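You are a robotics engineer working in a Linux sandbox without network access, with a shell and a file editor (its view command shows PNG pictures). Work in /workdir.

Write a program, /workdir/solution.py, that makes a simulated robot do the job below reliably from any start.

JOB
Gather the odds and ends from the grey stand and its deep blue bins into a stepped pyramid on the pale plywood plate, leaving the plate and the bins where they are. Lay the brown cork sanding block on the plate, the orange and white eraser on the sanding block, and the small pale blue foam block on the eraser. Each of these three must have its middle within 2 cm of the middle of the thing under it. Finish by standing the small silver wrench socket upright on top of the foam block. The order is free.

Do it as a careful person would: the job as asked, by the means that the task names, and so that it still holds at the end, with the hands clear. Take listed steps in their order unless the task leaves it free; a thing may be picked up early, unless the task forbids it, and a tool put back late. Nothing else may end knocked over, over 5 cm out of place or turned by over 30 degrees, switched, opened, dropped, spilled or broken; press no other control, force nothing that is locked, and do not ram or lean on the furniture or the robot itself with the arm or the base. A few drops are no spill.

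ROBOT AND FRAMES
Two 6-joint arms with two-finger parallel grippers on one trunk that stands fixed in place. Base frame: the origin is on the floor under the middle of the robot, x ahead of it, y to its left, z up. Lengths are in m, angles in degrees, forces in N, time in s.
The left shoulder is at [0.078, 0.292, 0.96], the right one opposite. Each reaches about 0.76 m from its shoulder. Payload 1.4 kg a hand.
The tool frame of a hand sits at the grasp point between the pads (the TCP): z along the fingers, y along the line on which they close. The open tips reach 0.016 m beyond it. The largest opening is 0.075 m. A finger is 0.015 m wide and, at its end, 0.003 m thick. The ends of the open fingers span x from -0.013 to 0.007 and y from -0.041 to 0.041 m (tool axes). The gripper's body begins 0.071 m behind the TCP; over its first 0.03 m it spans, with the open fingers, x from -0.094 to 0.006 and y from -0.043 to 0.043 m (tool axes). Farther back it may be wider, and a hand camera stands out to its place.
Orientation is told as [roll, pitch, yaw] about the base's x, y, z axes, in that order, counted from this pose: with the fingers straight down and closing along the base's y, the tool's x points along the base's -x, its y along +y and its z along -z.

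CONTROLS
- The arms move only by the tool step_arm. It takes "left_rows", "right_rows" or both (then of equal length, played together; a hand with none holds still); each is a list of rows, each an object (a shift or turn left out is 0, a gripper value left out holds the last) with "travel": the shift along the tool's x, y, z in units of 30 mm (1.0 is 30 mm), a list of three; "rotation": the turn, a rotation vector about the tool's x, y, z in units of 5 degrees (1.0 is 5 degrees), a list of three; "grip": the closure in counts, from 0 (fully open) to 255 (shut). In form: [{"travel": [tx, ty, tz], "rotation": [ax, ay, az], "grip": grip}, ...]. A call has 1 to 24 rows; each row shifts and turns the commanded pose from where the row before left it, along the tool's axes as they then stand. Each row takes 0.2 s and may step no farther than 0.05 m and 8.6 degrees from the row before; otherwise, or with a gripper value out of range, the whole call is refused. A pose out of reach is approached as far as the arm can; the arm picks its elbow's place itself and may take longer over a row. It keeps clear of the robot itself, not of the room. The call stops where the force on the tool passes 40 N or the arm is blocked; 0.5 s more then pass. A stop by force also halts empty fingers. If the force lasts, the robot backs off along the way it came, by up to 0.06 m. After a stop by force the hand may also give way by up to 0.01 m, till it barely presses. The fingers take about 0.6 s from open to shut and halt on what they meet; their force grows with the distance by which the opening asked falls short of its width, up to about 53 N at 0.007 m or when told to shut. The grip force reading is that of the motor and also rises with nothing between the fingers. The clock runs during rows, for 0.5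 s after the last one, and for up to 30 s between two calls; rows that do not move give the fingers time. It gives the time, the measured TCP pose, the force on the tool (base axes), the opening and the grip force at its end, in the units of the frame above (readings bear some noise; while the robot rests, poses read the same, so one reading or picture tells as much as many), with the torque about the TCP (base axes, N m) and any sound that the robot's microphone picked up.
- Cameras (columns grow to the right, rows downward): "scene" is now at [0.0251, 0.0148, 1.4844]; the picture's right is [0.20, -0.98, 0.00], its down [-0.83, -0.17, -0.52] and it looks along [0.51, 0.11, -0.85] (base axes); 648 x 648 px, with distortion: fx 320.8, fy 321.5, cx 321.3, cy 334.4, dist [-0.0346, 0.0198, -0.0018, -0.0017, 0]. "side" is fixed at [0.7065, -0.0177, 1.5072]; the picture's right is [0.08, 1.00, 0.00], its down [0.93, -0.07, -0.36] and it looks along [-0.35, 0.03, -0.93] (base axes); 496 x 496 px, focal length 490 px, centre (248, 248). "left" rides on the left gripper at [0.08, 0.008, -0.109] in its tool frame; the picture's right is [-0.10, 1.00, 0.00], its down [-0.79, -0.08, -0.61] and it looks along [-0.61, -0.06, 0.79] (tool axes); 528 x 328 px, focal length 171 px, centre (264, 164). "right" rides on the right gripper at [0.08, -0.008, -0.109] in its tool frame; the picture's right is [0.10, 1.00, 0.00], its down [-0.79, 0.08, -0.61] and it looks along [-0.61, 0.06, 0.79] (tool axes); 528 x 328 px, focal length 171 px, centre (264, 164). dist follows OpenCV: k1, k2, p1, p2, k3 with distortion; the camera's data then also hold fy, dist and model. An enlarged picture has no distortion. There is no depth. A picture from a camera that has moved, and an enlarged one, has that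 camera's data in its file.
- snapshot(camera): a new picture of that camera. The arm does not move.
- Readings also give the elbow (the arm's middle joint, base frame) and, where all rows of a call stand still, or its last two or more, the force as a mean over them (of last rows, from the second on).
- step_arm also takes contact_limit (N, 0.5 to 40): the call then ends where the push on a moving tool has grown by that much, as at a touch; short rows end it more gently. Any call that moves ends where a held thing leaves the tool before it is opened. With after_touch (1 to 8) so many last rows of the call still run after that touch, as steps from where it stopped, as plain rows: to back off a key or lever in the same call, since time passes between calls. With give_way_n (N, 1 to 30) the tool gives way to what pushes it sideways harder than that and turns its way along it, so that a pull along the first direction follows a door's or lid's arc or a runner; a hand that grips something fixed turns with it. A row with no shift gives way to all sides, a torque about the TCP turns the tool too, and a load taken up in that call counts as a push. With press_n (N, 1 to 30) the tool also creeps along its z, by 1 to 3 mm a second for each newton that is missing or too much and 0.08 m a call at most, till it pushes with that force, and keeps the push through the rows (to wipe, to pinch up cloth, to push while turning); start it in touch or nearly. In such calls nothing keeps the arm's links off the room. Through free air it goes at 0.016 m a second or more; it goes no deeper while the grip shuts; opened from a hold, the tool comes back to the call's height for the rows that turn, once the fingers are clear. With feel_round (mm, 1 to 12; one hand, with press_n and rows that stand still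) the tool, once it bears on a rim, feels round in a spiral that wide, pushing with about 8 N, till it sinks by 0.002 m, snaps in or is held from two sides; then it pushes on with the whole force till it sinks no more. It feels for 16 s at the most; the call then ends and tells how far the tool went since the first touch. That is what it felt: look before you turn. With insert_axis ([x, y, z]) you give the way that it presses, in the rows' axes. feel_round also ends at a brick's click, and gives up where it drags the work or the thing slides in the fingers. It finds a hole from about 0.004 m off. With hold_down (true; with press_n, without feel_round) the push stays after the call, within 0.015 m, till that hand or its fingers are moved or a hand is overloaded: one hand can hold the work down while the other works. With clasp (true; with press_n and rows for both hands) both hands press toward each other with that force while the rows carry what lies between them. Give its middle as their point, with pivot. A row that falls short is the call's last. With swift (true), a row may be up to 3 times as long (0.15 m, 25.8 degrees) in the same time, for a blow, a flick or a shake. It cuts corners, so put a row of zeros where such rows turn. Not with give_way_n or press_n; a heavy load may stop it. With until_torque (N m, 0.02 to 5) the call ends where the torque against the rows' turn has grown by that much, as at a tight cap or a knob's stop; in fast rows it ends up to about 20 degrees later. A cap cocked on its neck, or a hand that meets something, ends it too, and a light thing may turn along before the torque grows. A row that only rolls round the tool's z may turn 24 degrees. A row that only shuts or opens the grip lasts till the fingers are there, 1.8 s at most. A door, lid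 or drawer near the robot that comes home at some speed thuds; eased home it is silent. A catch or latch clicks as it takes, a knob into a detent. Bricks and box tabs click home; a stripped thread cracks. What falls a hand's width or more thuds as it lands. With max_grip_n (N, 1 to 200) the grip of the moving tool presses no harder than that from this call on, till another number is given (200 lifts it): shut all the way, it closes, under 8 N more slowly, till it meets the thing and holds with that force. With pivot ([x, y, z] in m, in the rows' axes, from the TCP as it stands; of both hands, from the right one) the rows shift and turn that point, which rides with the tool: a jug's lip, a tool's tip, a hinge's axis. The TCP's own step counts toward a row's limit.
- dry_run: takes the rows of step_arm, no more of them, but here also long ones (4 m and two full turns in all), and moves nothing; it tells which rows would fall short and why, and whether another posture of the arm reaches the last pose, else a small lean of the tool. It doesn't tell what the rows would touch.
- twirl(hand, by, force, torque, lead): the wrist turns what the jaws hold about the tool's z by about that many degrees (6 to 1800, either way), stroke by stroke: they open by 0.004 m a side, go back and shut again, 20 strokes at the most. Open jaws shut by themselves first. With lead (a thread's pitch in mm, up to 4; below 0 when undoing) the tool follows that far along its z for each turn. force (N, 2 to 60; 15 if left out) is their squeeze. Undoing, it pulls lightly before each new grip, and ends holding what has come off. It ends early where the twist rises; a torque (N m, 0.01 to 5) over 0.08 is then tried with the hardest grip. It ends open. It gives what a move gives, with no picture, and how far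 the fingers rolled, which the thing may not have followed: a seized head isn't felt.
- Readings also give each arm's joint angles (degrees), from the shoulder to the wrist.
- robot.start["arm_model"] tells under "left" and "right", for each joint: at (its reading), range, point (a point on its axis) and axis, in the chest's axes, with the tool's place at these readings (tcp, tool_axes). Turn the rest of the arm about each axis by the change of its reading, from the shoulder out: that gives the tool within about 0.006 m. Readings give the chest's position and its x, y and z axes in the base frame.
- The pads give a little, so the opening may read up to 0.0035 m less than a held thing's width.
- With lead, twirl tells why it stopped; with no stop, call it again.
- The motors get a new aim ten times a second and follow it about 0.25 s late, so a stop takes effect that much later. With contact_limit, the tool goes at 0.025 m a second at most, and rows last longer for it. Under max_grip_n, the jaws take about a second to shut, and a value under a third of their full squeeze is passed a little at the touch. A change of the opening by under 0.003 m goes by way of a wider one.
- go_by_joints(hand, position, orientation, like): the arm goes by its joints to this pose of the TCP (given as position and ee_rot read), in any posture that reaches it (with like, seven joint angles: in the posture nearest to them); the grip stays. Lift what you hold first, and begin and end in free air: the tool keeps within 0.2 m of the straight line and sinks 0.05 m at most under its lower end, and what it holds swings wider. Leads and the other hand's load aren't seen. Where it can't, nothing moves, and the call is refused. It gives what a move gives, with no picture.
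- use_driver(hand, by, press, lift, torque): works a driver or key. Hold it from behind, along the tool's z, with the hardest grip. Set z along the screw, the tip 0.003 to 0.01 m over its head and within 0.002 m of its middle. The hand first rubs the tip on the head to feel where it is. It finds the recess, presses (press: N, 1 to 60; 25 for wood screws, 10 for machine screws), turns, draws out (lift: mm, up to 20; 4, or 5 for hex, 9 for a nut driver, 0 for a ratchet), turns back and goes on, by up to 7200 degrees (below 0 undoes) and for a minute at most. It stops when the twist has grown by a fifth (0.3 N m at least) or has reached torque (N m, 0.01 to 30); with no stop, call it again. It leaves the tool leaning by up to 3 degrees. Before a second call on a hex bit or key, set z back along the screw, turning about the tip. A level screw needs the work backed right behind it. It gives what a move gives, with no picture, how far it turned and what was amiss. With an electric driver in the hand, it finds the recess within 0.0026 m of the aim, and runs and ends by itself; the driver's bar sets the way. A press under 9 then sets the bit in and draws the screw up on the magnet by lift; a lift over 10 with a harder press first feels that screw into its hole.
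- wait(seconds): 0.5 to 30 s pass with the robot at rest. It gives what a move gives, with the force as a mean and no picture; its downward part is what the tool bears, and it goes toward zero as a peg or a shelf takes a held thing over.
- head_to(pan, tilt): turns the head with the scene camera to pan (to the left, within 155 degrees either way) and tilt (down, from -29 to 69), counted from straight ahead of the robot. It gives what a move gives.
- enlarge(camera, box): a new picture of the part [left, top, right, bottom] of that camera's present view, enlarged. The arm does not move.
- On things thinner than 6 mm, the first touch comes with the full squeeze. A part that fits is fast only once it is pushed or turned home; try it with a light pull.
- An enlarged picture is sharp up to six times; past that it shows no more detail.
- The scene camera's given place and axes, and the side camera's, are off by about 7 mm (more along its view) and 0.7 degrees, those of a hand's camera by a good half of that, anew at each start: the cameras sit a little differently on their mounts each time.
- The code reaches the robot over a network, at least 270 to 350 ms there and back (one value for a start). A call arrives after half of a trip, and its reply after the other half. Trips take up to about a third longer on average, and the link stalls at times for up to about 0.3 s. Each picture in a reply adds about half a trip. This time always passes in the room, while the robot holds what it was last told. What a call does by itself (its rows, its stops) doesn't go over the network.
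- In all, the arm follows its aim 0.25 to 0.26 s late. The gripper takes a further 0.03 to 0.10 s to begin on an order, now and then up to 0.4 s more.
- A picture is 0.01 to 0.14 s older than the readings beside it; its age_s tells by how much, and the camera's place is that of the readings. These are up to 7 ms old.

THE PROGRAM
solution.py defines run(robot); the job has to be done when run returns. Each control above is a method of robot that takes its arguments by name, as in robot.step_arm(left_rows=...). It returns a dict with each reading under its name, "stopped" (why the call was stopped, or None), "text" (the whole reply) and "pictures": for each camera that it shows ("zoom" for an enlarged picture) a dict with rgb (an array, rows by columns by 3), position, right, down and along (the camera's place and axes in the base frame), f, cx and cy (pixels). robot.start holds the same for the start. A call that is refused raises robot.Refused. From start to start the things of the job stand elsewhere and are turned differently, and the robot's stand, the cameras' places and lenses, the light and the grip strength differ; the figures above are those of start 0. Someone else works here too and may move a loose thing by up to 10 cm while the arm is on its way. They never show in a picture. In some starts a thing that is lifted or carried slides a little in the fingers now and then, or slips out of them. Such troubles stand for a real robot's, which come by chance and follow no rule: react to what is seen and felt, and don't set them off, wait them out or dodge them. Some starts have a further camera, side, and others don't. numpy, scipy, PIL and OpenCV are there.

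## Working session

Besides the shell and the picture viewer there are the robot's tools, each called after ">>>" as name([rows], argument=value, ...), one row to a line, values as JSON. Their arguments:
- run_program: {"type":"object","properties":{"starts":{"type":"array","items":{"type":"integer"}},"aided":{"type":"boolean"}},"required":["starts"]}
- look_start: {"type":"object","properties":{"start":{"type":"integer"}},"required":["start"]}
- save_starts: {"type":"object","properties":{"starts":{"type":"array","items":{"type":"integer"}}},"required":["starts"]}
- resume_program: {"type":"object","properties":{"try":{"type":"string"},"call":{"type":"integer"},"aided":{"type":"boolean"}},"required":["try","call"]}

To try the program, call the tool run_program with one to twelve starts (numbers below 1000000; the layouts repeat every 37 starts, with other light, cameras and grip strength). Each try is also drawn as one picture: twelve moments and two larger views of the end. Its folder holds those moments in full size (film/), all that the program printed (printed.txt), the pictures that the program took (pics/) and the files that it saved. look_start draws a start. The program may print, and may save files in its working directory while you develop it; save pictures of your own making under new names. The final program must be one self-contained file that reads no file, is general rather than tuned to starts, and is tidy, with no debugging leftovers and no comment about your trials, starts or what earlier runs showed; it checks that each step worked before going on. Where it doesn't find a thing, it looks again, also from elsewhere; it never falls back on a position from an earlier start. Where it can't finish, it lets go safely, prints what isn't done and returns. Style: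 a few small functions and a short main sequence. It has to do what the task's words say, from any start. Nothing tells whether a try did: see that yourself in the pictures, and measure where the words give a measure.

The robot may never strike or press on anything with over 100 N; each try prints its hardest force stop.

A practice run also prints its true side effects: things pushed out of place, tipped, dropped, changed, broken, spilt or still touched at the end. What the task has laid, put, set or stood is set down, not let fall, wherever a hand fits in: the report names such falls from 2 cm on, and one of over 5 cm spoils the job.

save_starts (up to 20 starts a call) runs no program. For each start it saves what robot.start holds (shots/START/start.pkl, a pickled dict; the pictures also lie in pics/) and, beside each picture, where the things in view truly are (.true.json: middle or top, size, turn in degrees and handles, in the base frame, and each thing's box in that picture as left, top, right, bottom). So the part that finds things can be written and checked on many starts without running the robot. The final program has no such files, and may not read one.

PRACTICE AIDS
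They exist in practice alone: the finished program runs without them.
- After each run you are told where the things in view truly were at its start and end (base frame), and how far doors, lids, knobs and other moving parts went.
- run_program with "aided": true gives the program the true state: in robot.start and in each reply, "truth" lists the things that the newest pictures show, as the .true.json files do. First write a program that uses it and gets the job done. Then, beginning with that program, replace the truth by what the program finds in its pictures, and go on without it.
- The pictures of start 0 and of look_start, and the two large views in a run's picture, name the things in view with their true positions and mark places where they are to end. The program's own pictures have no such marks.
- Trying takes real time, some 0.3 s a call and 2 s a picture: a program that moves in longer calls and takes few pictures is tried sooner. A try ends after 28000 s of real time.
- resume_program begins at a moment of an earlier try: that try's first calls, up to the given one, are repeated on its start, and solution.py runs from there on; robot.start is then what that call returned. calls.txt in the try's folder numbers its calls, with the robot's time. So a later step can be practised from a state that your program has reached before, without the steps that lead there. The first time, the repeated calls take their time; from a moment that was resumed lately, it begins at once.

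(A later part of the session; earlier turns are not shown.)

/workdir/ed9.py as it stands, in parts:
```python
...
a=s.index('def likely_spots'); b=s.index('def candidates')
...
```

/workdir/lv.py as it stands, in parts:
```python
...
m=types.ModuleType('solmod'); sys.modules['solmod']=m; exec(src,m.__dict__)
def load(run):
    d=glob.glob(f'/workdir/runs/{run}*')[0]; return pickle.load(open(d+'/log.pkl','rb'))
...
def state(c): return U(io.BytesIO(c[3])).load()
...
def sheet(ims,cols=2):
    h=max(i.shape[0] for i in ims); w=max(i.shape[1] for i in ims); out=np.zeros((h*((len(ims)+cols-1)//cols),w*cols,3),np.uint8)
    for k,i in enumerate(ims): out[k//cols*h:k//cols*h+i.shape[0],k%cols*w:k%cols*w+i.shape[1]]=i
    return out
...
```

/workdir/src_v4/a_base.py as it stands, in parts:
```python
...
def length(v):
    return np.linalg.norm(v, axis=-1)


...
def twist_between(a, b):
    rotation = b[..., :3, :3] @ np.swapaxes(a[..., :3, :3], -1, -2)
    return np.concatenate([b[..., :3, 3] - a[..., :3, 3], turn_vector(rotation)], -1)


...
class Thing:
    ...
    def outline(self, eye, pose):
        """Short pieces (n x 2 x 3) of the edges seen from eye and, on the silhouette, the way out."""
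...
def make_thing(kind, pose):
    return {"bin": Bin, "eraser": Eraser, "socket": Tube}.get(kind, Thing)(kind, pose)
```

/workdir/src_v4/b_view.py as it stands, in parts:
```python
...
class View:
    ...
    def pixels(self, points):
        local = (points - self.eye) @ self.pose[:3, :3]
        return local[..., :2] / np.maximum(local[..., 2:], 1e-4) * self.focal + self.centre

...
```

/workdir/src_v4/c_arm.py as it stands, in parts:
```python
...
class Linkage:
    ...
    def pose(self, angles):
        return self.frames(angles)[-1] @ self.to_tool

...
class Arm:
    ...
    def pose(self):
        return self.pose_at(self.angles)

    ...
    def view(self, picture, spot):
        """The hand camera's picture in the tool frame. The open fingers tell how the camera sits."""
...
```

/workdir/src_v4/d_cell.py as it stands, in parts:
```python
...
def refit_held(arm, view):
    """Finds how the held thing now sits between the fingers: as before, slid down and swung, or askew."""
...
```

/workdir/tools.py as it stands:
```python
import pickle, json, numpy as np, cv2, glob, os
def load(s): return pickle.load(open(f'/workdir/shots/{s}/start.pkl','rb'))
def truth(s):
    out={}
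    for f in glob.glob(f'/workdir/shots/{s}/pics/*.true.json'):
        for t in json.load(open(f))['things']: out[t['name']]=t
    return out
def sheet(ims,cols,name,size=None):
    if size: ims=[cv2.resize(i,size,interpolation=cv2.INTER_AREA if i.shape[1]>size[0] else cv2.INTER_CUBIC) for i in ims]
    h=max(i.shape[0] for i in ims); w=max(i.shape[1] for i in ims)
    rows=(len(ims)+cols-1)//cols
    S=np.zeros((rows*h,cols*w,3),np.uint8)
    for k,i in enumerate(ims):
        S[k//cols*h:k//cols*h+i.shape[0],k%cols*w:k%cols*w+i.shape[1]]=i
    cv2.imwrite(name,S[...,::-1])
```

```bash
cd /workdir && for f in t14.py t22.py t31.py t32.py t36.py t37.py summ.py; do echo "=== $f"; cat $f; done; ls runs | tail -50
```

```text
=== t14.py
from dev import *
from t11 import mk,desc
for s in map(int,sys.argv[1:]):
    cell=mk(s); out=[]; t0=time.time()
    for below,k in zip(STACK,STACK[1:]):
        t=cell.things[k]; g=Goal(cell.things[below])
        p,g2=plan_route(cell,Planner(cell,t,cell.arms),g)
        if not p.arm: out.append(f'{k} NONE'); t.pose=g.pose(k,np.eye(3)); continue
        out.append(f'{k[0]}:{p.arm.hand[0]} {p.cost:.1f} w{p.opening*1000:.0f} {desc(t.pose@p.grasp)} s{length((p.grasp@[0,0,.01,1])[:2])*1000:.0f}'+('' if g2 is g else ' VIA'))
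        t.pose=g.pose(k,np.eye(3))
    print(s,' | '.join(out),round(time.time()-t0),flush=True)
=== t22.py
# held things: list looks with a held thing
import sys,glob,pickle
from lv import *
np.set_printoptions(precision=1,suppress=True,linewidth=200)
out=[]
for d in sorted(glob.glob('runs/01[0247]_*')):
    calls,fits=pickle.load(open(d+'/log.pkl','rb'))
    for n,c in enumerate(calls):
        if c[0]=='snapshot':
            cell=state(c); arm=next(a for a in cell.arms if a.hand==c[1]['camera'])
            if arm.held: out.append((d[5:],n,arm.held.kind,arm,c[2]['pictures'][arm.hand],cell.things['plate'].middle if 'plate' in cell.things else np.array([.5,0,.6]),{t['name']:t for t in c[2].get('truth') or []}))
pickle.dump(out,open('/tmp/held.pkl','wb')); print(len(out))
ims=[]; seen=set()
for d,n,k,arm,p,spot,tr in out:
    if k=='eraser' and d not in seen and len(ims)<15:
        seen.add(d); p={**p,'rgb':cv2.imdecode(p['rgb'],1)}; v=arm.view(p,spot)
        im=p['rgb'][...,::-1].copy(); im[v.masked>0]=im[v.masked>0]//2+(0,0,60); K=3
        im=cv2.resize(im,None,fx=K,fy=K,interpolation=cv2.INTER_CUBIC)
        for e in v.pixels(arm.held.outline(v.eye,arm.held.pose)[0]): cv2.polylines(im,[np.int32(((e+.5)*K-.5)*16)],False,(0,255,0),1,cv2.LINE_AA,4)
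        c=np.int32(v.pixels(arm.held.middle)*K); im=im[c[1]-150:c[1]+150,c[0]-150:c[0]+150]; cv2.putText(im,f'{d} {n}',(2,12),0,.45,(0,255,255)); ims.append(im)
cv2.imwrite('/tmp/lv.png',sheet(ims,5)); print('ok')
=== t31.py
import sys,pickle
from lv import *
np.set_printoptions(precision=1,suppress=True,linewidth=200)
out=pickle.load(open('/tmp/held.pkl','rb'))
def mk(starts,bonus,wc,sd=.0015):
  def hyp(arm, view):
    down=np.r_[-arm.pose()[2,:3]*(1,0,1),0,0,0]; P=arm.held.pose; best=(0,P)
    prior = np.diag(np.array([sd, 0.0005, sd, .015, 25*sd, .015]) ** 2)
    for k,(dz,r) in enumerate([(0,0)]+starts):
        arm.held.pose=m.nudged(P,dz*down+np.r_[0,0,0,0,np.radians(r),0]); f=m.fit(view,arm.held,[],prior)
        sc=f.strength+wc*min(f.contrast,1)+bonus*(k==0)
        if m.is_good(f,1.3) and sc>best[0]: best=(sc,m.nudged(arm.held.pose,f.twist))
    arm.held.pose=best[1]
  return hyp
A=[(.006,-9),(.006,0),(.006,9)]
V={'new':m.refit_held}
for kind in sys.argv[1:]:
  res={v:[] for v in V}; same={v:[] for v in V}; rng=np.random.default_rng(1)
  for d,n,k,arm,p,spot,tr in [o for o in out if o[2]==kind][:60]:
    p={**p,'rgb':cv2.imdecode(p['rgb'],1)}; v=arm.view(p,spot); P=arm.held.pose.copy(); arm.held=m.make_thing(k,P.copy())
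    m.refit_held(arm,v); Q=arm.held.pose.copy(); up=np.r_[arm.pose()[2,:3]*(1,0,1),0,0,0]; s=rng.choice([-1,1])*rng.uniform(.07,.2); noise=np.r_[rng.normal()*.001,0,rng.normal()*.001,0,0,0]; dz=rng.uniform(.004,.008)
    for name,fn in V.items():
        for R,t in ((same,noise),(res,noise+dz*up+np.r_[0,0,0,0,s,0])):
            arm.held.pose=m.nudged(Q,t); fn(arm,v); e=m.twist_between(Q,arm.held.pose); w=arm.pose()[:3,:3]@e[:3]
            R[name].append([m.length(w[:2])*1000,abs(w[2])*1000,abs(np.degrees(e[4]))])
  for name in V:
    print(kind,f'{name:8}',*[f"{lab} med{np.median(R[name],0)} p90{np.percentile(R[name],90,0)} max{np.max(R[name],0)}" for lab,R in (('| still',same),('| slid',res))])
=== t32.py
import sys,pickle
from lv import *
np.set_printoptions(precision=1,suppress=True,linewidth=200)
out=pickle.load(open('/tmp/held.pkl','rb')); old=m.fit; ims=[]
for kind in sys.argv[1:]:
  for d,n,k,arm,p,spot,tr in [o for o in out if o[2]==kind]:
    p={**p,'rgb':cv2.imdecode(p['rgb'],1)}; v=arm.view(p,spot); P=arm.held.pose.copy(); arm.held=m.make_thing(k,P.copy()); F=[]
    def f(*a): r=old(*a); F.append(r); return r
    m.fit=f; m.refit_held(arm,v); m.fit=old; Q=arm.held.pose; e=m.twist_between(P,Q); w=arm.pose()[:3,:3]@e[:3]
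    if m.length(w)>.004:
        print(kind,d,n,w*1000,f'{np.degrees(e[4]):.0f}',' '.join(f'{r.contrast:.2f}/{r.strength:.2f}' for r in F))
        im=p['rgb'][...,::-1].copy(); K=4; im=cv2.resize(im,None,fx=K,fy=K,interpolation=cv2.INTER_CUBIC)
        for X,c in ((P,(0,255,255)),(Q,(0,255,0))):
            for e in v.pixels(arm.held.outline(v.eye,X)[0]): cv2.polylines(im,[np.int32(((e+.5)*K-.5)*16)],False,c,1,cv2.LINE_AA,4)
        c=np.int32(v.pixels(arm.held.middle)*K); im=im[c[1]-150:c[1]+150,c[0]-150:c[0]+150]; cv2.putText(im,f'{d} {n}',(2,12),0,.45,(0,255,255)); ims.append(im)
cv2.imwrite('/tmp/lv.png',sheet(ims,5)); print('ok')
=== t36.py
# filter prior against a loosened one, on every look at the thing to be gripped
import sys,glob,re
from rep import *
np.set_printoptions(precision=1,suppress=True,linewidth=220)
rows=[]
for d in sorted(sum((glob.glob(f'runs/{r}*') for r in sys.argv[2:]),[])):
    calls,_=pickle.load(open(d+'/log.pkl','rb')); kind=None; L=open(d+'/trace.txt').read().splitlines(); seq=[]
    for l in L:
        if ' PICK ' in l: kind=l.split('PICK ')[1].split()[0]; seq=[]
        elif 'TROUBLE' in l or ' PLACE ' in l: kind=None
        elif kind and ' look ' in l:
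            n=int(l[1:l.index(']')].split()[0]); cell,arm=cell_at(calls,n)
            if kind not in cell.things: continue
            th=cell.things[kind]; v=arm.view(pic(calls[n]),cell.things['plate'].middle); arm.hide_load(v)
            links = {part: -m.lever(th.middle - v.eye) @ link for part, link in arm.camera_errors().items()}; links[th]=np.eye(6)
            prior = cell.belief.doubt(links) + m.spread(0.0007, 0.0007, 0.3, 0.4); B=cell.screens(th)
            f=m.fit(v,th,B,prior); W=prior+links[arm.drift]@m.spread(.005,.005,2,1)@links[arm.drift].T; g=m.fit(v,th,B,W)
            rows.append((d[5:],n,kind,m.length(th.middle-v.eye),f.contrast,f.strength,g.contrast,g.strength,g.twist-f.twist,f.twist@np.linalg.solve(prior,f.twist),g.twist@np.linalg.solve(prior,g.twist),arm.pose()[:3,:3]))
    if len(rows)>900: break
pickle.dump(rows,open(sys.argv[1],'wb'))
=== t37.py
import pickle,numpy as np
np.set_printoptions(precision=1,suppress=True,linewidth=220)
R=pickle.load(open('/tmp/a.pkl','rb'))+pickle.load(open('/tmp/b.pkl','rb'))
for k in ('block','eraser','foam','socket'):
    r=[x for x in R if x[2]==k and x[5]>.3]; ds=np.array([x[7]-x[5] for x in r]); dp=np.array([x[8][:3]@x[11] for x in r])*1000; da=np.degrees([np.linalg.norm(x[8][3:]) for x in r])
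    print(k,len(r),'ds pct',np.percentile(ds*100,[2,10,50,90,98]),'shift(tool) med',np.median(dp,0),'sd',dp.std(0),'|shift| pct',np.percentile(np.linalg.norm(dp,axis=1),[50,90,98]),'turn',np.percentile(da,[50,90,98]),'chi',np.percentile([x[9] for x in r],[50,90,98]))
    for x in r:
        if x[7]-x[5]>.035: print('    ',x[0],x[1],f'd{x[3]:.2f} {x[4]:.2f}/{x[5]:.2f} -> {x[6]:.2f}/{x[7]:.2f}',x[8][:3]*1000,np.degrees(x[8][3:]),f'chi {x[9]:.0f} {x[10]:.0f}')
=== summ.py
"""python summ.py RUNPREFIX : one line a start"""
import sys,glob,re
for d in sorted(glob.glob(f'/workdir/runs/{sys.argv[1]}_*'),key=lambda d:int(d.split('start')[1])):
    L=open(d+'/trace.txt').read().splitlines(); out=[]
    for l in L:
        n=l[1:l.index(']')].split()[0] if l.startswith('[') else ''
        b=l[l.index(']')+1:].strip() if l.startswith('[') else l
        if b.startswith('PICK'): p=b.split(); out.append(f'{p[1][0]}{p[2][0]}{p[3]}')
        elif b.startswith('PLACED'): out.append('='+re.sub(r'\s+',',',b.split('true')[1].strip(' []').strip()).replace('.','').rsplit(',',1)[0] if 'true [' in b else '=')
        elif b.startswith('TROUBLE'): out.append(f'<{n}:{b[8:]}>')
        elif b.startswith('TRUTH'): out.append(f'({n}:{b.split()[2]}'+re.sub(r'[\s.]+',' ',b[b.index("["):])+')')
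        elif b.startswith(('STOPPED','THUD','PUSH','CRASH')): out.append(f'!{n}:{b[:40]}')
    print(d.split('_')[-1],' '.join(out))
010_start5
010_start7
011_start5
012_start11
012_start12
012_start14
012_start15
012_start4
012_start6
012_start7
012_start8
013_start14
013_start8
014_start16
014_start17
014_start18
014_start19
014_start20
014_start21
014_start22
014_start23
014_start24
014_start25
015_start22
016_start0
017_start11
017_start18
017_start20
017_start25
017_start26
017_start27
017_start28
017_start29
018_start11
018_start20
019_start20
020_start11
020_start20
020_start30
020_start31
020_start32
020_start33
021_start11
021_start31
021_start34
021_start35
021_start36
021_start43
021_start44
021_start57
```

```bash
cd /workdir && cat > t38.py <<'EOF'
# scores of the hypotheses of refit_held on all logged looks with a held thing
import sys,glob,pickle
from lv import *
np.set_printoptions(precision=1,suppress=True,linewidth=200)
out=[]
for d in sorted(sum((glob.glob(f'runs/{r}_*') for r in ('014','017','018','019','020','021')),[])):
    try: calls,fits=pickle.load(open(d+'/log.pkl','rb'))
    except Exception as e: print(d,e); continue
    for n,c in enumerate(calls):
        if c[0]=='snapshot':
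            cell=state(c); arm=next(a for a in cell.arms if a.hand==c[1]['camera'])
            if arm.held: out.append((d[5:],n,arm.held.kind,arm,c[2]['pictures'][arm.hand],cell.things['plate'].middle if 'plate' in cell.things else np.array([.5,0,.6]),{t['name']:t for t in c[2].get('truth') or []}))
pickle.dump(out,open('/tmp/held.pkl','wb')); print(len(out))
EOF
time python t38.py; cat > t39.py <<'EOF'
import sys,pickle
from lv import *
np.set_printoptions(precision=1,suppress=True,linewidth=200)
out=pickle.load(open('/tmp/held.pkl','rb')); old=m.fit; ims=[]; last=None
for kind in sys.argv[1:]:
  for d,n,k,arm,p,spot,tr in [o for o in out if o[2]==kind]:
    first = last is None or last[0]!=d or n-last[1]>9; last=(d,n)
    p={**p,'rgb':cv2.imdecode(p['rgb'],1)}; v=arm.view(p,spot); P=arm.held.pose.copy(); arm.held=m.make_thing(k,P.copy()); F=[]
    def f(*a): r=old(*a); F.append(r); return r
    m.fit=f; m.refit_held(arm,v); m.fit=old; Q=arm.held.pose; e=m.twist_between(P,Q); w=arm.pose()[:3,:3]@e[:3]
    if m.length(w)>.0035 or abs(e[4])>.1:
        print(kind,d,n,'F' if first else ' ',w*1000,f'{np.degrees(e[4]):.0f}',' '.join(f'{r.contrast:.2f}/{r.strength:.2f}' for r in F))
        im=p['rgb'][...,::-1].copy(); K=3; im=cv2.resize(im,None,fx=K,fy=K,interpolation=cv2.INTER_CUBIC)
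        for X,c in ((P,(0,255,255)),(Q,(0,255,0))):
            for e in v.pixels(arm.held.outline(v.eye,X)[0]): cv2.polylines(im,[np.int32(((e+.5)*K-.5)*16)],False,c,1,cv2.LINE_AA,4)
        c=np.int32(v.pixels(arm.held.middle)*K); im=cv2.getRectSubPix(im,(260,260),(float(c[0]),float(c[1]))); cv2.putText(im,f'{d} {n}',(2,12),0,.45,(0,255,255)); ims.append(im)
cv2.imwrite('/tmp/lv.png',sheet(ims[:30],6)); print('ok')
EOF
time python t39.py block eraser foam socket
```

```text
338
block 014_start18 23 F [ 1.9 -0.9  5.5] 0 0.98/0.72 0.80/0.32 0.90/0.36 0.63/0.48 0.97/0.72
block 014_start18 44   [ 1.1 -0.2 -7. ] 7 1.00/0.32 0.74/0.39 0.99/0.75 0.99/0.76 0.99/0.32
block 014_start18 163   [0.4 0.2 3.6] -5 0.88/0.64 0.76/0.38 0.90/0.49 0.84/0.55 0.89/0.61
block 014_start18 165   [-0.5 -0.8 -6.4] 8 0.93/0.67 0.76/0.36 0.95/0.67 0.96/0.74 0.96/0.73
block 014_start18 167   [ 0.  -0.2  4.6] -6 0.89/0.64 0.83/0.36 0.87/0.46 0.83/0.70 0.89/0.59
block 014_start21 31 F [-1.3  0.1 -3.6] 3 0.98/0.71 0.78/0.40 0.99/0.62 0.98/0.67 0.98/0.67
block 014_start24 30 F [ 3.9 -2.6 -1.6] -0 0.87/0.49 0.74/0.38 0.88/0.50 0.81/0.46 0.93/0.69
block 017_start11 42 F [-0.6  7.6 -4.1] -1 0.81/0.31 0.70/0.25 0.81/0.29 0.73/0.40 0.92/0.63
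block 017_start18 21 F [-1.5  1.2  3. ] -2 0.98/0.75 0.75/0.52 1.00/0.74 0.99/0.67 1.00/0.57
block 020_start11 23 F [-0.2  7.4 -1.9] -1 0.78/0.29 0.69/0.20 0.80/0.43 0.68/0.35 0.93/0.62
block 021_start35 51 F [ 1.2 -0.3 -6.4] 9 0.85/0.46 0.80/0.42 0.84/0.45 0.87/0.66 0.96/0.67
block 021_start35 53   [-0.4  0.5 -8.8] 10 0.91/0.63 0.78/0.52 0.92/0.71 0.94/0.74 0.92/0.71
eraser 014_start16 50 F [-2.6 -1.7 -3. ] 0 0.99/0.66 0.94/0.45 0.99/0.66 0.99/0.26 1.00/0.66
eraser 014_start16 54   [-2.7 -1.7 -2.8] 0 0.97/0.63 0.90/0.48 0.97/0.63 1.00/0.34 1.00/0.41
eraser 014_start22 79 F [ 0.1 -0.2 -4.9] 6 0.98/0.49 0.96/0.42 0.99/0.68 0.99/0.69 0.99/0.69
eraser 017_start20 51 F [-0.2  0.9 -6.2] 6 0.98/0.49 0.91/0.49 0.97/0.67 0.99/0.67 1.00/0.37
eraser 017_start20 55   [ 0.1 -0.6 -4.5] 7 0.95/0.49 0.90/0.26 0.96/0.67 0.99/0.67 1.00/0.31
eraser 021_start57 45 F [ -1.    5.1 -15. ] 27 0.00/0.00 0.26/0.43 0.28/0.20 0.32/0.43 0.98/0.69
foam 014_start17 68 F [ 0.9 -2.8  4.7] 1 1.00/0.66 1.00/0.17 1.00/0.16 0.99/0.13 1.00/0.66
foam 014_start22 103 F [6.1 4.1 5.7] 5 1.00/0.38 0.99/0.30 0.99/0.38 1.00/0.45 1.00/0.62
foam 014_start22 106   [-3.  -2.  -2.2] -0 0.90/0.39 0.84/0.60 0.88/0.64 0.97/0.52 0.97/0.52
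foam 017_start11 203 F [-0.4  0.3 -6. ] 11 0.80/0.25 0.81/0.22 0.82/0.20 0.89/0.47 0.90/0.59
foam 017_start11 205   [ 1.5 -1.  -5.2] 9 0.90/0.58 0.83/0.21 0.89/0.56 0.90/0.67 0.99/0.58
foam 017_start11 223 F [-0.2  1.  -5.7] 9 1.00/0.54 0.99/0.49 1.00/0.48 1.00/0.60 1.00/0.57
foam 017_start25 72 F [ 3.6 -5.   6.1] 1 0.98/0.11 0.90/0.34 0.95/0.00 0.56/0.22 1.00/0.64
foam 020_start20 79 F [-8.8 -1.8 -0.7] -1 1.00/0.44 1.00/0.33 0.99/0.45 1.00/0.22 1.00/0.69
foam 021_start11 77 F [3.5 0.1 5.8] 1 0.99/0.63 0.90/0.25 0.52/0.27 0.77/0.16 1.00/0.64
foam 021_start44 80 F [-0.1 -0.8  5. ] 2 0.00/0.00 0.82/0.14 0.93/0.34 0.93/0.25 1.00/0.64
socket 017_start20 96 F [ 3.7 -0.2  4.2] 1 0.96/0.52 0.86/0.33 0.66/0.56 0.48/0.29 0.91/0.48
socket 021_start34 97 F [-0.7 -2.8 -3.3] 1 0.59/0.55 0.68/0.36 0.58/0.61 0.50/0.50 0.76/0.27
ok
real	0m4.309s
user	0m1.588s
sys	0m2.515s

real	0m33.667s
user	0m33.620s
sys	0m0.280s
```

View /tmp/lv.png

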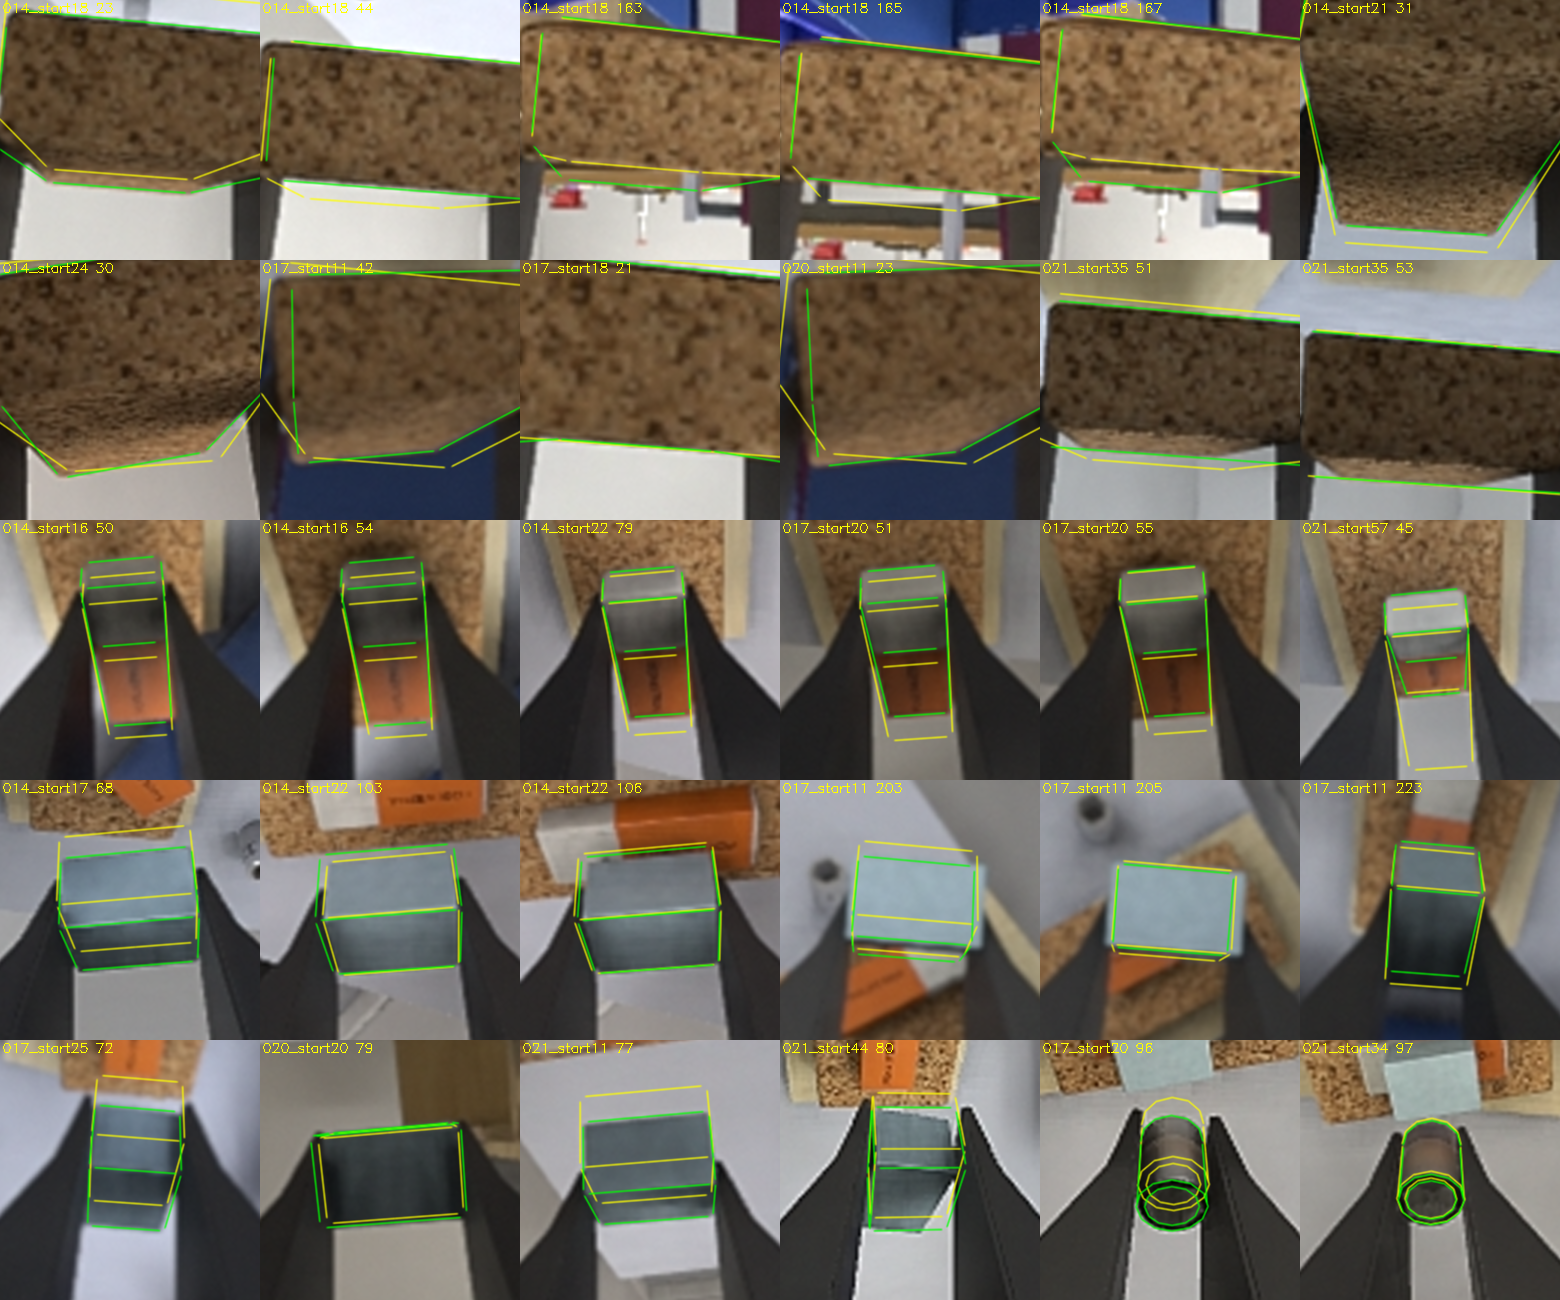

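```bash
cd /workdir && python t37.py 2>&1 | head -80; cat lv.py | head -40; cat dev.py rep.py | head -80
```

```text
block 238 ds pct [-6.  -0.2  0.   4.1 15.7] shift(tool) med [-0. -0.  0.] sd [2.  0.7 1.6] |shift| pct [0.3 3.5 8.9] turn [0.4 1.1 2. ] chi [ 1.7  7.1 20.2]
     014_start21 27 d0.15 0.99/0.68 -> 0.99/0.72 [-0.4  0.   0.3] [-0.5  0.3 -0.2] chi 1 3
     014_start23 15 d0.15 0.89/0.65 -> 0.89/0.69 [-0.9  0.1  0.3] [-0.2  0.3 -0. ] chi 1 2
     014_start25 96 d0.19 1.00/0.64 -> 0.99/0.67 [-0.1  0.1  0.1] [-0.   0.3 -0. ] chi 0 1
     014_start25 106 d0.18 0.98/0.58 -> 0.98/0.62 [ 2.7 -3.3 -0.2] [-0.1 -0.1  0.1] chi 21 39
     014_start25 112 d0.18 0.87/0.50 -> 1.00/0.62 [ 6.4 -6.3  0.6] [ 0.5 -0.4  0. ] chi 41 73
     014_start25 126 d0.18 0.76/0.44 -> 0.99/0.66 [  9.7 -12.4  -0.3] [ 0.2  0.5 -0.5] chi 55 158
     014_start25 211 d0.24 1.00/0.62 -> 1.00/0.67 [ 3.4  1.7 -3.6] [ 2.1 -0.9 -1.2] chi 9 29
     014_start25 213 d0.24 0.98/0.58 -> 0.99/0.67 [ 3.1  1.8 -4.9] [ 1.3 -0.1 -1.1] chi 2 26
     014_start25 215 d0.25 1.00/0.58 -> 1.00/0.67 [ 2.5  1.3 -3.5] [ 1.3 -0.1 -1.3] chi 3 30
     014_start25 229 d0.28 0.97/0.58 -> 0.98/0.66 [ 0.1  1.2 -2.9] [ 0.8 -0.7  0. ] chi 14 25
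     014_start25 240 d0.28 1.00/0.55 -> 1.00/0.71 [-0.5  3.8 -7.5] [0.1 0.3 0.1] chi 1 24
     014_start25 249 d0.28 1.00/0.55 -> 1.00/0.63 [-0.2  6.3  3.4] [ 1.7 -0.7  1.6] chi 5 23
     014_start25 251 d0.28 0.99/0.54 -> 1.00/0.71 [-1.2  8.6  3.2] [ 1.6 -0.4  1.8] chi 2 49
     014_start25 253 d0.28 0.98/0.62 -> 1.00/0.71 [-2.   7.5  2.6] [ 1.3 -0.1  1.1] chi 1 57
     014_start25 258 d0.28 0.98/0.50 -> 1.00/0.66 [ 1.6  2.9 -4.9] [ 0.7 -0.8  0.3] chi 17 40
     014_start25 267 d0.28 0.99/0.40 -> 1.00/0.66 [  2.8   9.8 -13.1] [ 0.9 -0.7 -0.6] chi 6 35
     014_start25 269 d0.28 0.99/0.55 -> 1.00/0.66 [ -0.9   9.  -13.4] [ 0.4  0.4 -0.3] chi 10 65
     014_start25 280 d0.28 0.99/0.60 -> 1.00/0.70 [1.5 8.1 3.4] [ 1.7 -0.5 -0.1] chi 0 54
     014_start25 282 d0.28 1.00/0.52 -> 1.00/0.70 [1.5 7.5 3.5] [ 1.7 -0.4 -0.2] chi 0 54
     020_start31 31 d0.15 0.86/0.65 -> 0.86/0.69 [-1.3  0.1  0.3] [-0.1  0.4  0.2] chi 2 5
     020_start32 19 d0.15 0.99/0.68 -> 0.99/0.73 [-0.9  0.1  0.7] [-0.7  0.5 -0.2] chi 1 6
     021_start31 28 d0.15 0.86/0.65 -> 0.85/0.69 [-1.8  0.8  0.4] [-0.4  0.6 -0.4] chi 2 6
     021_start35 23 d0.16 0.93/0.68 -> 0.93/0.72 [1.6 0.1 0.2] [-0.7  1.1  0. ] chi 9 19
     021_start35 27 d0.14 0.80/0.61 -> 0.90/0.73 [5.1 0.3 0.1] [-1.1  1.5  0.1] chi 5 23
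     021_start35 37 d0.18 0.98/0.68 -> 1.00/0.72 [-0.2  0.   0.1] [-0.5  0.2 -0. ] chi 7 9
     021_start35 44 d0.16 0.74/0.62 -> 0.78/0.71 [4.3 0.8 0.4] [-0.9  0.6 -0. ] chi 6 20
     021_start35 76 d0.15 1.00/0.70 -> 1.00/0.74 [0.2 1.2 0.5] [-1.2 -0.4  0. ] chi 2 11
     012_start15 16 d0.16 1.00/0.67 -> 0.98/0.71 [-0.6  0.1  0.4] [-0.7  0.3 -0.2] chi 1 5
     012_start7 16 d0.14 1.00/0.71 -> 1.00/0.75 [-0.   0.   0.2] [0.1 0.5 0.1] chi 3 4
     012_start8 15 d0.16 0.73/0.52 -> 0.72/0.56 [-0.7  1.1  0.2] [-0.3  0.1 -0.4] chi 0 1
     014_start16 24 d0.15 0.98/0.69 -> 0.97/0.73 [-0.4  0.1  0.2] [-0.5  0.2 -0.2] chi 1 2
     014_start18 18 d0.16 0.82/0.60 -> 0.81/0.64 [-0.8 -0.2  0.2] [0.2 0.3 0.2] chi 1 2
eraser 64 ds pct [-43.2  -1.7   0.    1.1   7.6] shift(tool) med [ 0.3  0.  -0.7] sd [1.2 0.6 2. ] |shift| pct [1.6 3.9 5.6] turn [0.6 1.7 2. ] chi [ 0.7  3.8 27.6]
     012_start7 32 d0.25 1.00/0.72 -> 1.00/0.83 [-0.7  0.6  2.7] [-0.8 -0.8 -0.2] chi 1 6
     017_start18 69 d0.15 0.83/0.60 -> 0.83/0.64 [ 1.   2.6 -3.5] [ 1.7 -1.   0.1] chi 0 13
     017_start18 111 d0.20 0.99/0.59 -> 1.00/0.68 [ 1.9  2.2 -4.4] [ 1.9 -0.3  0.6] chi 35 50
     017_start18 117 d0.17 1.00/0.62 -> 1.00/0.66 [ 1.6  1.2 -2.2] [ 0.5 -1.5 -0. ] chi 4 16
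     017_start18 119 d0.15 1.00/0.59 -> 1.00/0.64 [ 1.6  1.2 -1.9] [ 0.4 -1.6 -0.1] chi 5 19
foam 161 ds pct [-19.1  -0.3   0.    1.1  11.9] shift(tool) med [-0.2 -0.   0.2] sd [1.5 0.2 1.7] |shift| pct [0.6 2.6 9.3] turn [0.7 1.2 1.8] chi [0.5 2.4 4. ]
     014_start21 83 d0.21 0.73/0.46 -> 0.78/0.50 [ 0.5  1.6 -2.2] [ 1.6 -0.3  0.4] chi 0 11
     020_start20 74 d0.14 1.00/0.59 -> 1.00/0.66 [-0.   0.1  1.5] [-0.5 -0.1 -0. ] chi 0 3
     020_start31 73 d0.20 0.76/0.57 -> 0.85/0.63 [-0.   0.5 -0.8] [ 0.9 -0.4  0. ] chi 0 5
     021_start31 87 d0.15 0.97/0.65 -> 0.98/0.74 [ 1.   0.3 -2. ] [ 0.7 -1.8 -0.1] chi 1 19
     021_start34 57 d0.21 0.79/0.60 -> 0.84/0.64 [ 0.4  0.8 -1.5] [ 1.1 -0.4  0.6] chi 0 5
     012_start6 153 d0.20 1.00/0.64 -> 1.00/0.70 [-2.   0.9  5.8] [-0.  -0.3  0.5] chi 5 18
     012_start6 156 d0.17 1.00/0.51 -> 1.00/0.70 [-2.5  1.5  7. ] [-0.2 -0.8  0.3] chi 2 32
     012_start6 159 d0.14 1.00/0.51 -> 1.00/0.68 [-4.3  1.5  8.6] [-0.7 -0.8 -0.4] chi 4 63
     017_start11 217 d0.18 0.84/0.48 -> 0.88/0.61 [ 1.9  3.7 -5.4] [ 1.4 -0.1 -0.4] chi 2 28
     017_start11 219 d0.15 0.84/0.44 -> 0.86/0.59 [ 1.   4.5 -4.8] [ 1.1 -0.3  0.1] chi 2 30
socket 127 ds pct [-23.1  -5.7   0.    4.2   6.2] shift(tool) med [-0.6  0.   1.1] sd [1.6 1.7 2.6] |shift| pct [ 1.6  4.1 13.4] turn [1.2 2.1 3.3] chi [1.2 3.2 5.5]
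     014_start22 140 d0.20 0.87/0.45 -> 0.87/0.50 [ 1.1  0.1 -2.8] [ 0.5  0.6 -0.3] chi 2 6
     014_start22 146 d0.14 0.50/0.52 -> 0.43/0.58 [-0.7 -0.1  2.2] [-1.5  0.   0. ] chi 3 13
     014_start23 81 d0.19 1.95/0.40 -> 1.97/0.45 [ 2.  -0.1 -3.9] [-0.1  1.9 -0.1] chi 5 20
     014_start23 84 d0.17 2.17/0.46 -> 2.17/0.53 [ 0.9  0.  -1.4] [-0.6  1.6 -0.1] chi 1 11
     014_start24 139 d0.19 0.78/0.45 -> 0.78/0.52 [-0.8 -0.4  0.7] [-0.9  1.6  0.4] chi 1 12
     020_start30 94 d0.19 0.65/0.54 -> 0.66/0.58 [ 0.2  0.  -0.2] [0.3 0.6 0. ] chi 3 5
     020_start31 103 d0.17 0.79/0.53 -> 0.79/0.59 [ 0.7  0.2 -0.7] [-1.   1.8  0.1] chi 2 17
     020_start31 106 d0.16 0.86/0.54 -> 0.86/0.60 [-3.5 -1.7  1.5] [-2.8  2.7  2.2] chi 1 50
     021_start44 98 d0.15 0.50/0.55 -> 0.50/0.59 [ 1.6 -2.6 -3. ] [-1.1  0.7 -0. ] chi 1 18
     012_start12 99 d0.18 0.56/0.53 -> 0.56/0.58 [ 0.6  0.1 -0.7] [-0.9  0.9  0. ] chi 0 7
     012_start4 92 d0.19 0.83/0.44 -> 0.83/0.49 [ 1.1 -0.  -2.3] [1.6 0.6 0.6] chi 5 7
     017_start11 233 d0.22 0.65/0.46 -> 0.68/0.51 [ 0.9  0.3 -1.8] [-0.7  0.8 -0.1] chi 0 6
     017_start11 235 d0.20 0.60/0.53 -> 0.66/0.58 [-0.6 -0.6  0.8] [-1.6  0.9  0.1] chi 2 17
     017_start11 237 d0.18 0.68/0.47 -> 0.79/0.54 [ 0.4  0.6 -1.2] [-1.   1.5 -0. ] chi 3 18
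     017_start28 91 d0.18 0.84/0.44 -> 0.84/0.50 [ 2.3  0.4 -3.2] [-0.1  2.1  0. ] chi 3 20
     017_start29 84 d0.15 1.04/0.50 -> 1.14/0.54 [-1.2 -0.3  1.6] [ 0.2 -0.4  0.7] chi 1 3
"""python lv.py RUN call call ... : draws the fits on the pictures of these calls -> /tmp/lv.png"""
import sys,pickle,types,io,glob,cv2,numpy as np
src=''.join(open(f).read() for f in sorted(glob.glob('/workdir/src/*.py')))
m=types.ModuleType('solmod'); sys.modules['solmod']=m; exec(src,m.__dict__)
def load(run):
    d=glob.glob(f'/workdir/runs/{run}*')[0]; return pickle.load(open(d+'/log.pkl','rb'))
def pic(c):
    n,p=next(iter(c[2]['pictures'].items())); return {**p,'rgb':cv2.imdecode(p['rgb'],1)}
class U(pickle.Unpickler):
    def persistent_load(s,k): return None if k=='robot' else np.zeros((648,648,3),np.uint8)
def state(c): return U(io.BytesIO(c[3])).load()
def tile(calls,fits,n,k=1.5,raw=False):
    im=pic(calls[n])['rgb'][...,::-1]; k=k*528/max(im.shape[1],528) if im.shape[0]!=im.shape[1] else k*328/im.shape[0]
    im=cv2.resize(im,None,fx=k,fy=k,interpolation=cv2.INTER_CUBIC)
    for f in fits:
        if f[0]==n and not raw:
            for e in f[6]:
                if np.abs(e).max()<5000: cv2.polylines(im,[np.round(((e+.5)*k-.5)*16).astype(np.int32)],False,(0,255,0) if f[7] else (0,0,255),1,cv2.LINE_AA,4)
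    cv2.putText(im,str(n),(4,16),0,.6,(0,255,255),2); return im
def sheet(ims,cols=2):
    h=max(i.shape[0] for i in ims); w=max(i.shape[1] for i in ims); out=np.zeros((h*((len(ims)+cols-1)//cols),w*cols,3),np.uint8)
    for k,i in enumerate(ims): out[k//cols*h:k//cols*h+i.shape[0],k%cols*w:k%cols*w+i.shape[1]]=i
    return out
if __name__=='__main__':
    calls,fits=load(sys.argv[1]); a=[x for x in sys.argv[2:] if x!='raw']
    ns=[int(x) for x in a] or [n for n,c in enumerate(calls) if n and c[2]['pictures']]
    k=1.5 if len(ns)<=6 else 1 if len(ns)<=12 else .75
    cv2.imwrite('/tmp/lv.png',sheet([tile(calls,fits,n,k,'raw' in sys.argv) for n in ns],2 if len(ns)<=6 else 3 if len(ns)<=12 else 5)); print('ok',ns)
import pickle,sys,glob,time
exec(''.join(open(f).read() for f in sorted(glob.glob('/workdir/src/*.py'))))
import tools
from tools import sheet,load
np.set_printoptions(precision=1,suppress=True,linewidth=200)
NM={'plywood hatch blank':'plate','sanding block':'block','eraser':'eraser','foam offcut':'foam','wrench socket':'socket','tubing bin':'bin','spares bin':'bin'}
def true_things(tr):
    out={}
    for t in tr:
        if t['name'] in NM:
            k=NM[t['name']]; out[k if k!='bin' else t['name']]=make_thing(k,pose_of(t['centre'],about(2,t['yaw']-90 if k=='bin' else t['yaw'])))
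    return out
def draw(im,view,thing,pose=None,boxes=(),k=1,c=(0,255,0)):
    P,_=thing.outline(view.eye,thing.pose if pose is None else pose)
    P=P[~hidden_by(boxes,view.eye,P.mean(1))&(((P-view.eye)@view.pose[:3,2]).min(1)>.02)]
    for e in view.pixels(P): cv2.polylines(im,[np.round(((e+.5)*k-.5)*16).astype(np.int32)],False,c,1,cv2.LINE_AA,4)
def tool_pose(r,h): return pose_of(r[h+'_position'],Rotation.from_euler('xyz',r[h+'_ee_rot'],degrees=True).as_matrix()@FINGERS_DOWN)
"""replays one look offline: rep.replay(calls,n,wanted) -> cell,arm,view,records"""
import sys,types,pickle,io
from lv import *
class Bot:
    def __init__(s,calls,n): s.calls,s.n=calls,n; s.start={'pictures':{k:{**p,'rgb':np.zeros((648,648,3) if k=='scene' else (328,528,3),np.uint8)} for k,p in calls[0][2]['pictures'].items()}}
    def snapshot(s,camera): return {'pictures':{camera:pic(s.calls[s.n])}}
def cell_at(calls,n):
    cell=state(calls[n]); cell.robot=Bot(calls,n); cell.head.robot=cell.robot
    if not hasattr(cell,'stand'): cell.stand=None; cell.untouched=False
    if not hasattr(cell,'handled'): cell.handled=set()
    for a in cell.arms:
        a.robot=cell.robot
        if not hasattr(a,'snags'): a.snags=[]
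        if a.held and a.held.kind=='eraser': a.held.__class__=m.Eraser
    if 'eraser' in cell.things: cell.things['eraser'].__class__=m.Eraser
    return cell,next(a for a in cell.arms if a.hand==calls[n][1]['camera'])
def draw(im,view,thing,pose,boxes,K,c):
    P=thing.outline(view.eye,pose)[0]; P=P[~m.hidden_by(boxes,view.eye,P.mean(1))]
    for e in view.pixels(P): cv2.polylines(im,[np.int32(np.clip(((e+.5)*K-.5)*16,-1e5,1e5))],False,c,1,cv2.LINE_AA,4)
if __name__=='__main__':
    np.set_printoptions(precision=1,suppress=True,linewidth=200)
    calls,_=load(sys.argv[1]); kind=sys.argv[2]; ims=[]; old=m.fit
    for n in map(int,sys.argv[3:]):
        cell,arm=cell_at(calls,n)
        def f(view,thing,boxes,prior):
            r=old(view,thing,boxes,prior)
            if thing.kind==kind:
                tw,c=m.colour_fit(view,thing,boxes,prior); K=5
                print(n,'sd',np.sqrt(np.diag(prior))[:3]*1000,'colour',tw[:3]*1000,np.degrees(tw[3:]),f'{c:.2f}','final',r.twist[:3]*1000,np.degrees(r.twist[3:]),f'{r.contrast:.2f} {r.strength:.2f}')
                L=view.likeness(thing.colour).max(2); L=np.nan_to_num((L-np.nanmin(L))/(np.nanmax(L)-np.nanmin(L)),nan=.5)
                for base in (view.rgb[...,::-1].astype(np.uint8),cv2.cvtColor(np.uint8(L*255),cv2.COLOR_GRAY2BGR)):
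                    im=cv2.resize(base,None,fx=K,fy=K,interpolation=cv2.INTER_CUBIC)
                    draw(im,view,thing,m.nudged(thing.pose,tw),boxes,K,(0,255,255)); draw(im,view,thing,m.nudged(thing.pose,r.twist),boxes,K,(0,255,0))
                    c0=np.int32(view.pixels(thing.middle)*K).clip(190); im=im[c0[1]-150:c0[1]+150,c0[0]-190:c0[0]+190].copy(); cv2.putText(im,str(n),(4,16),0,.6,(0,255,255),2); ims.append(im)
            return r
        m.fit=f; m.look(cell,arm); m.fit=old
    cv2.imwrite('/tmp/lv.png',sheet(ims,4)); print('ok')
```

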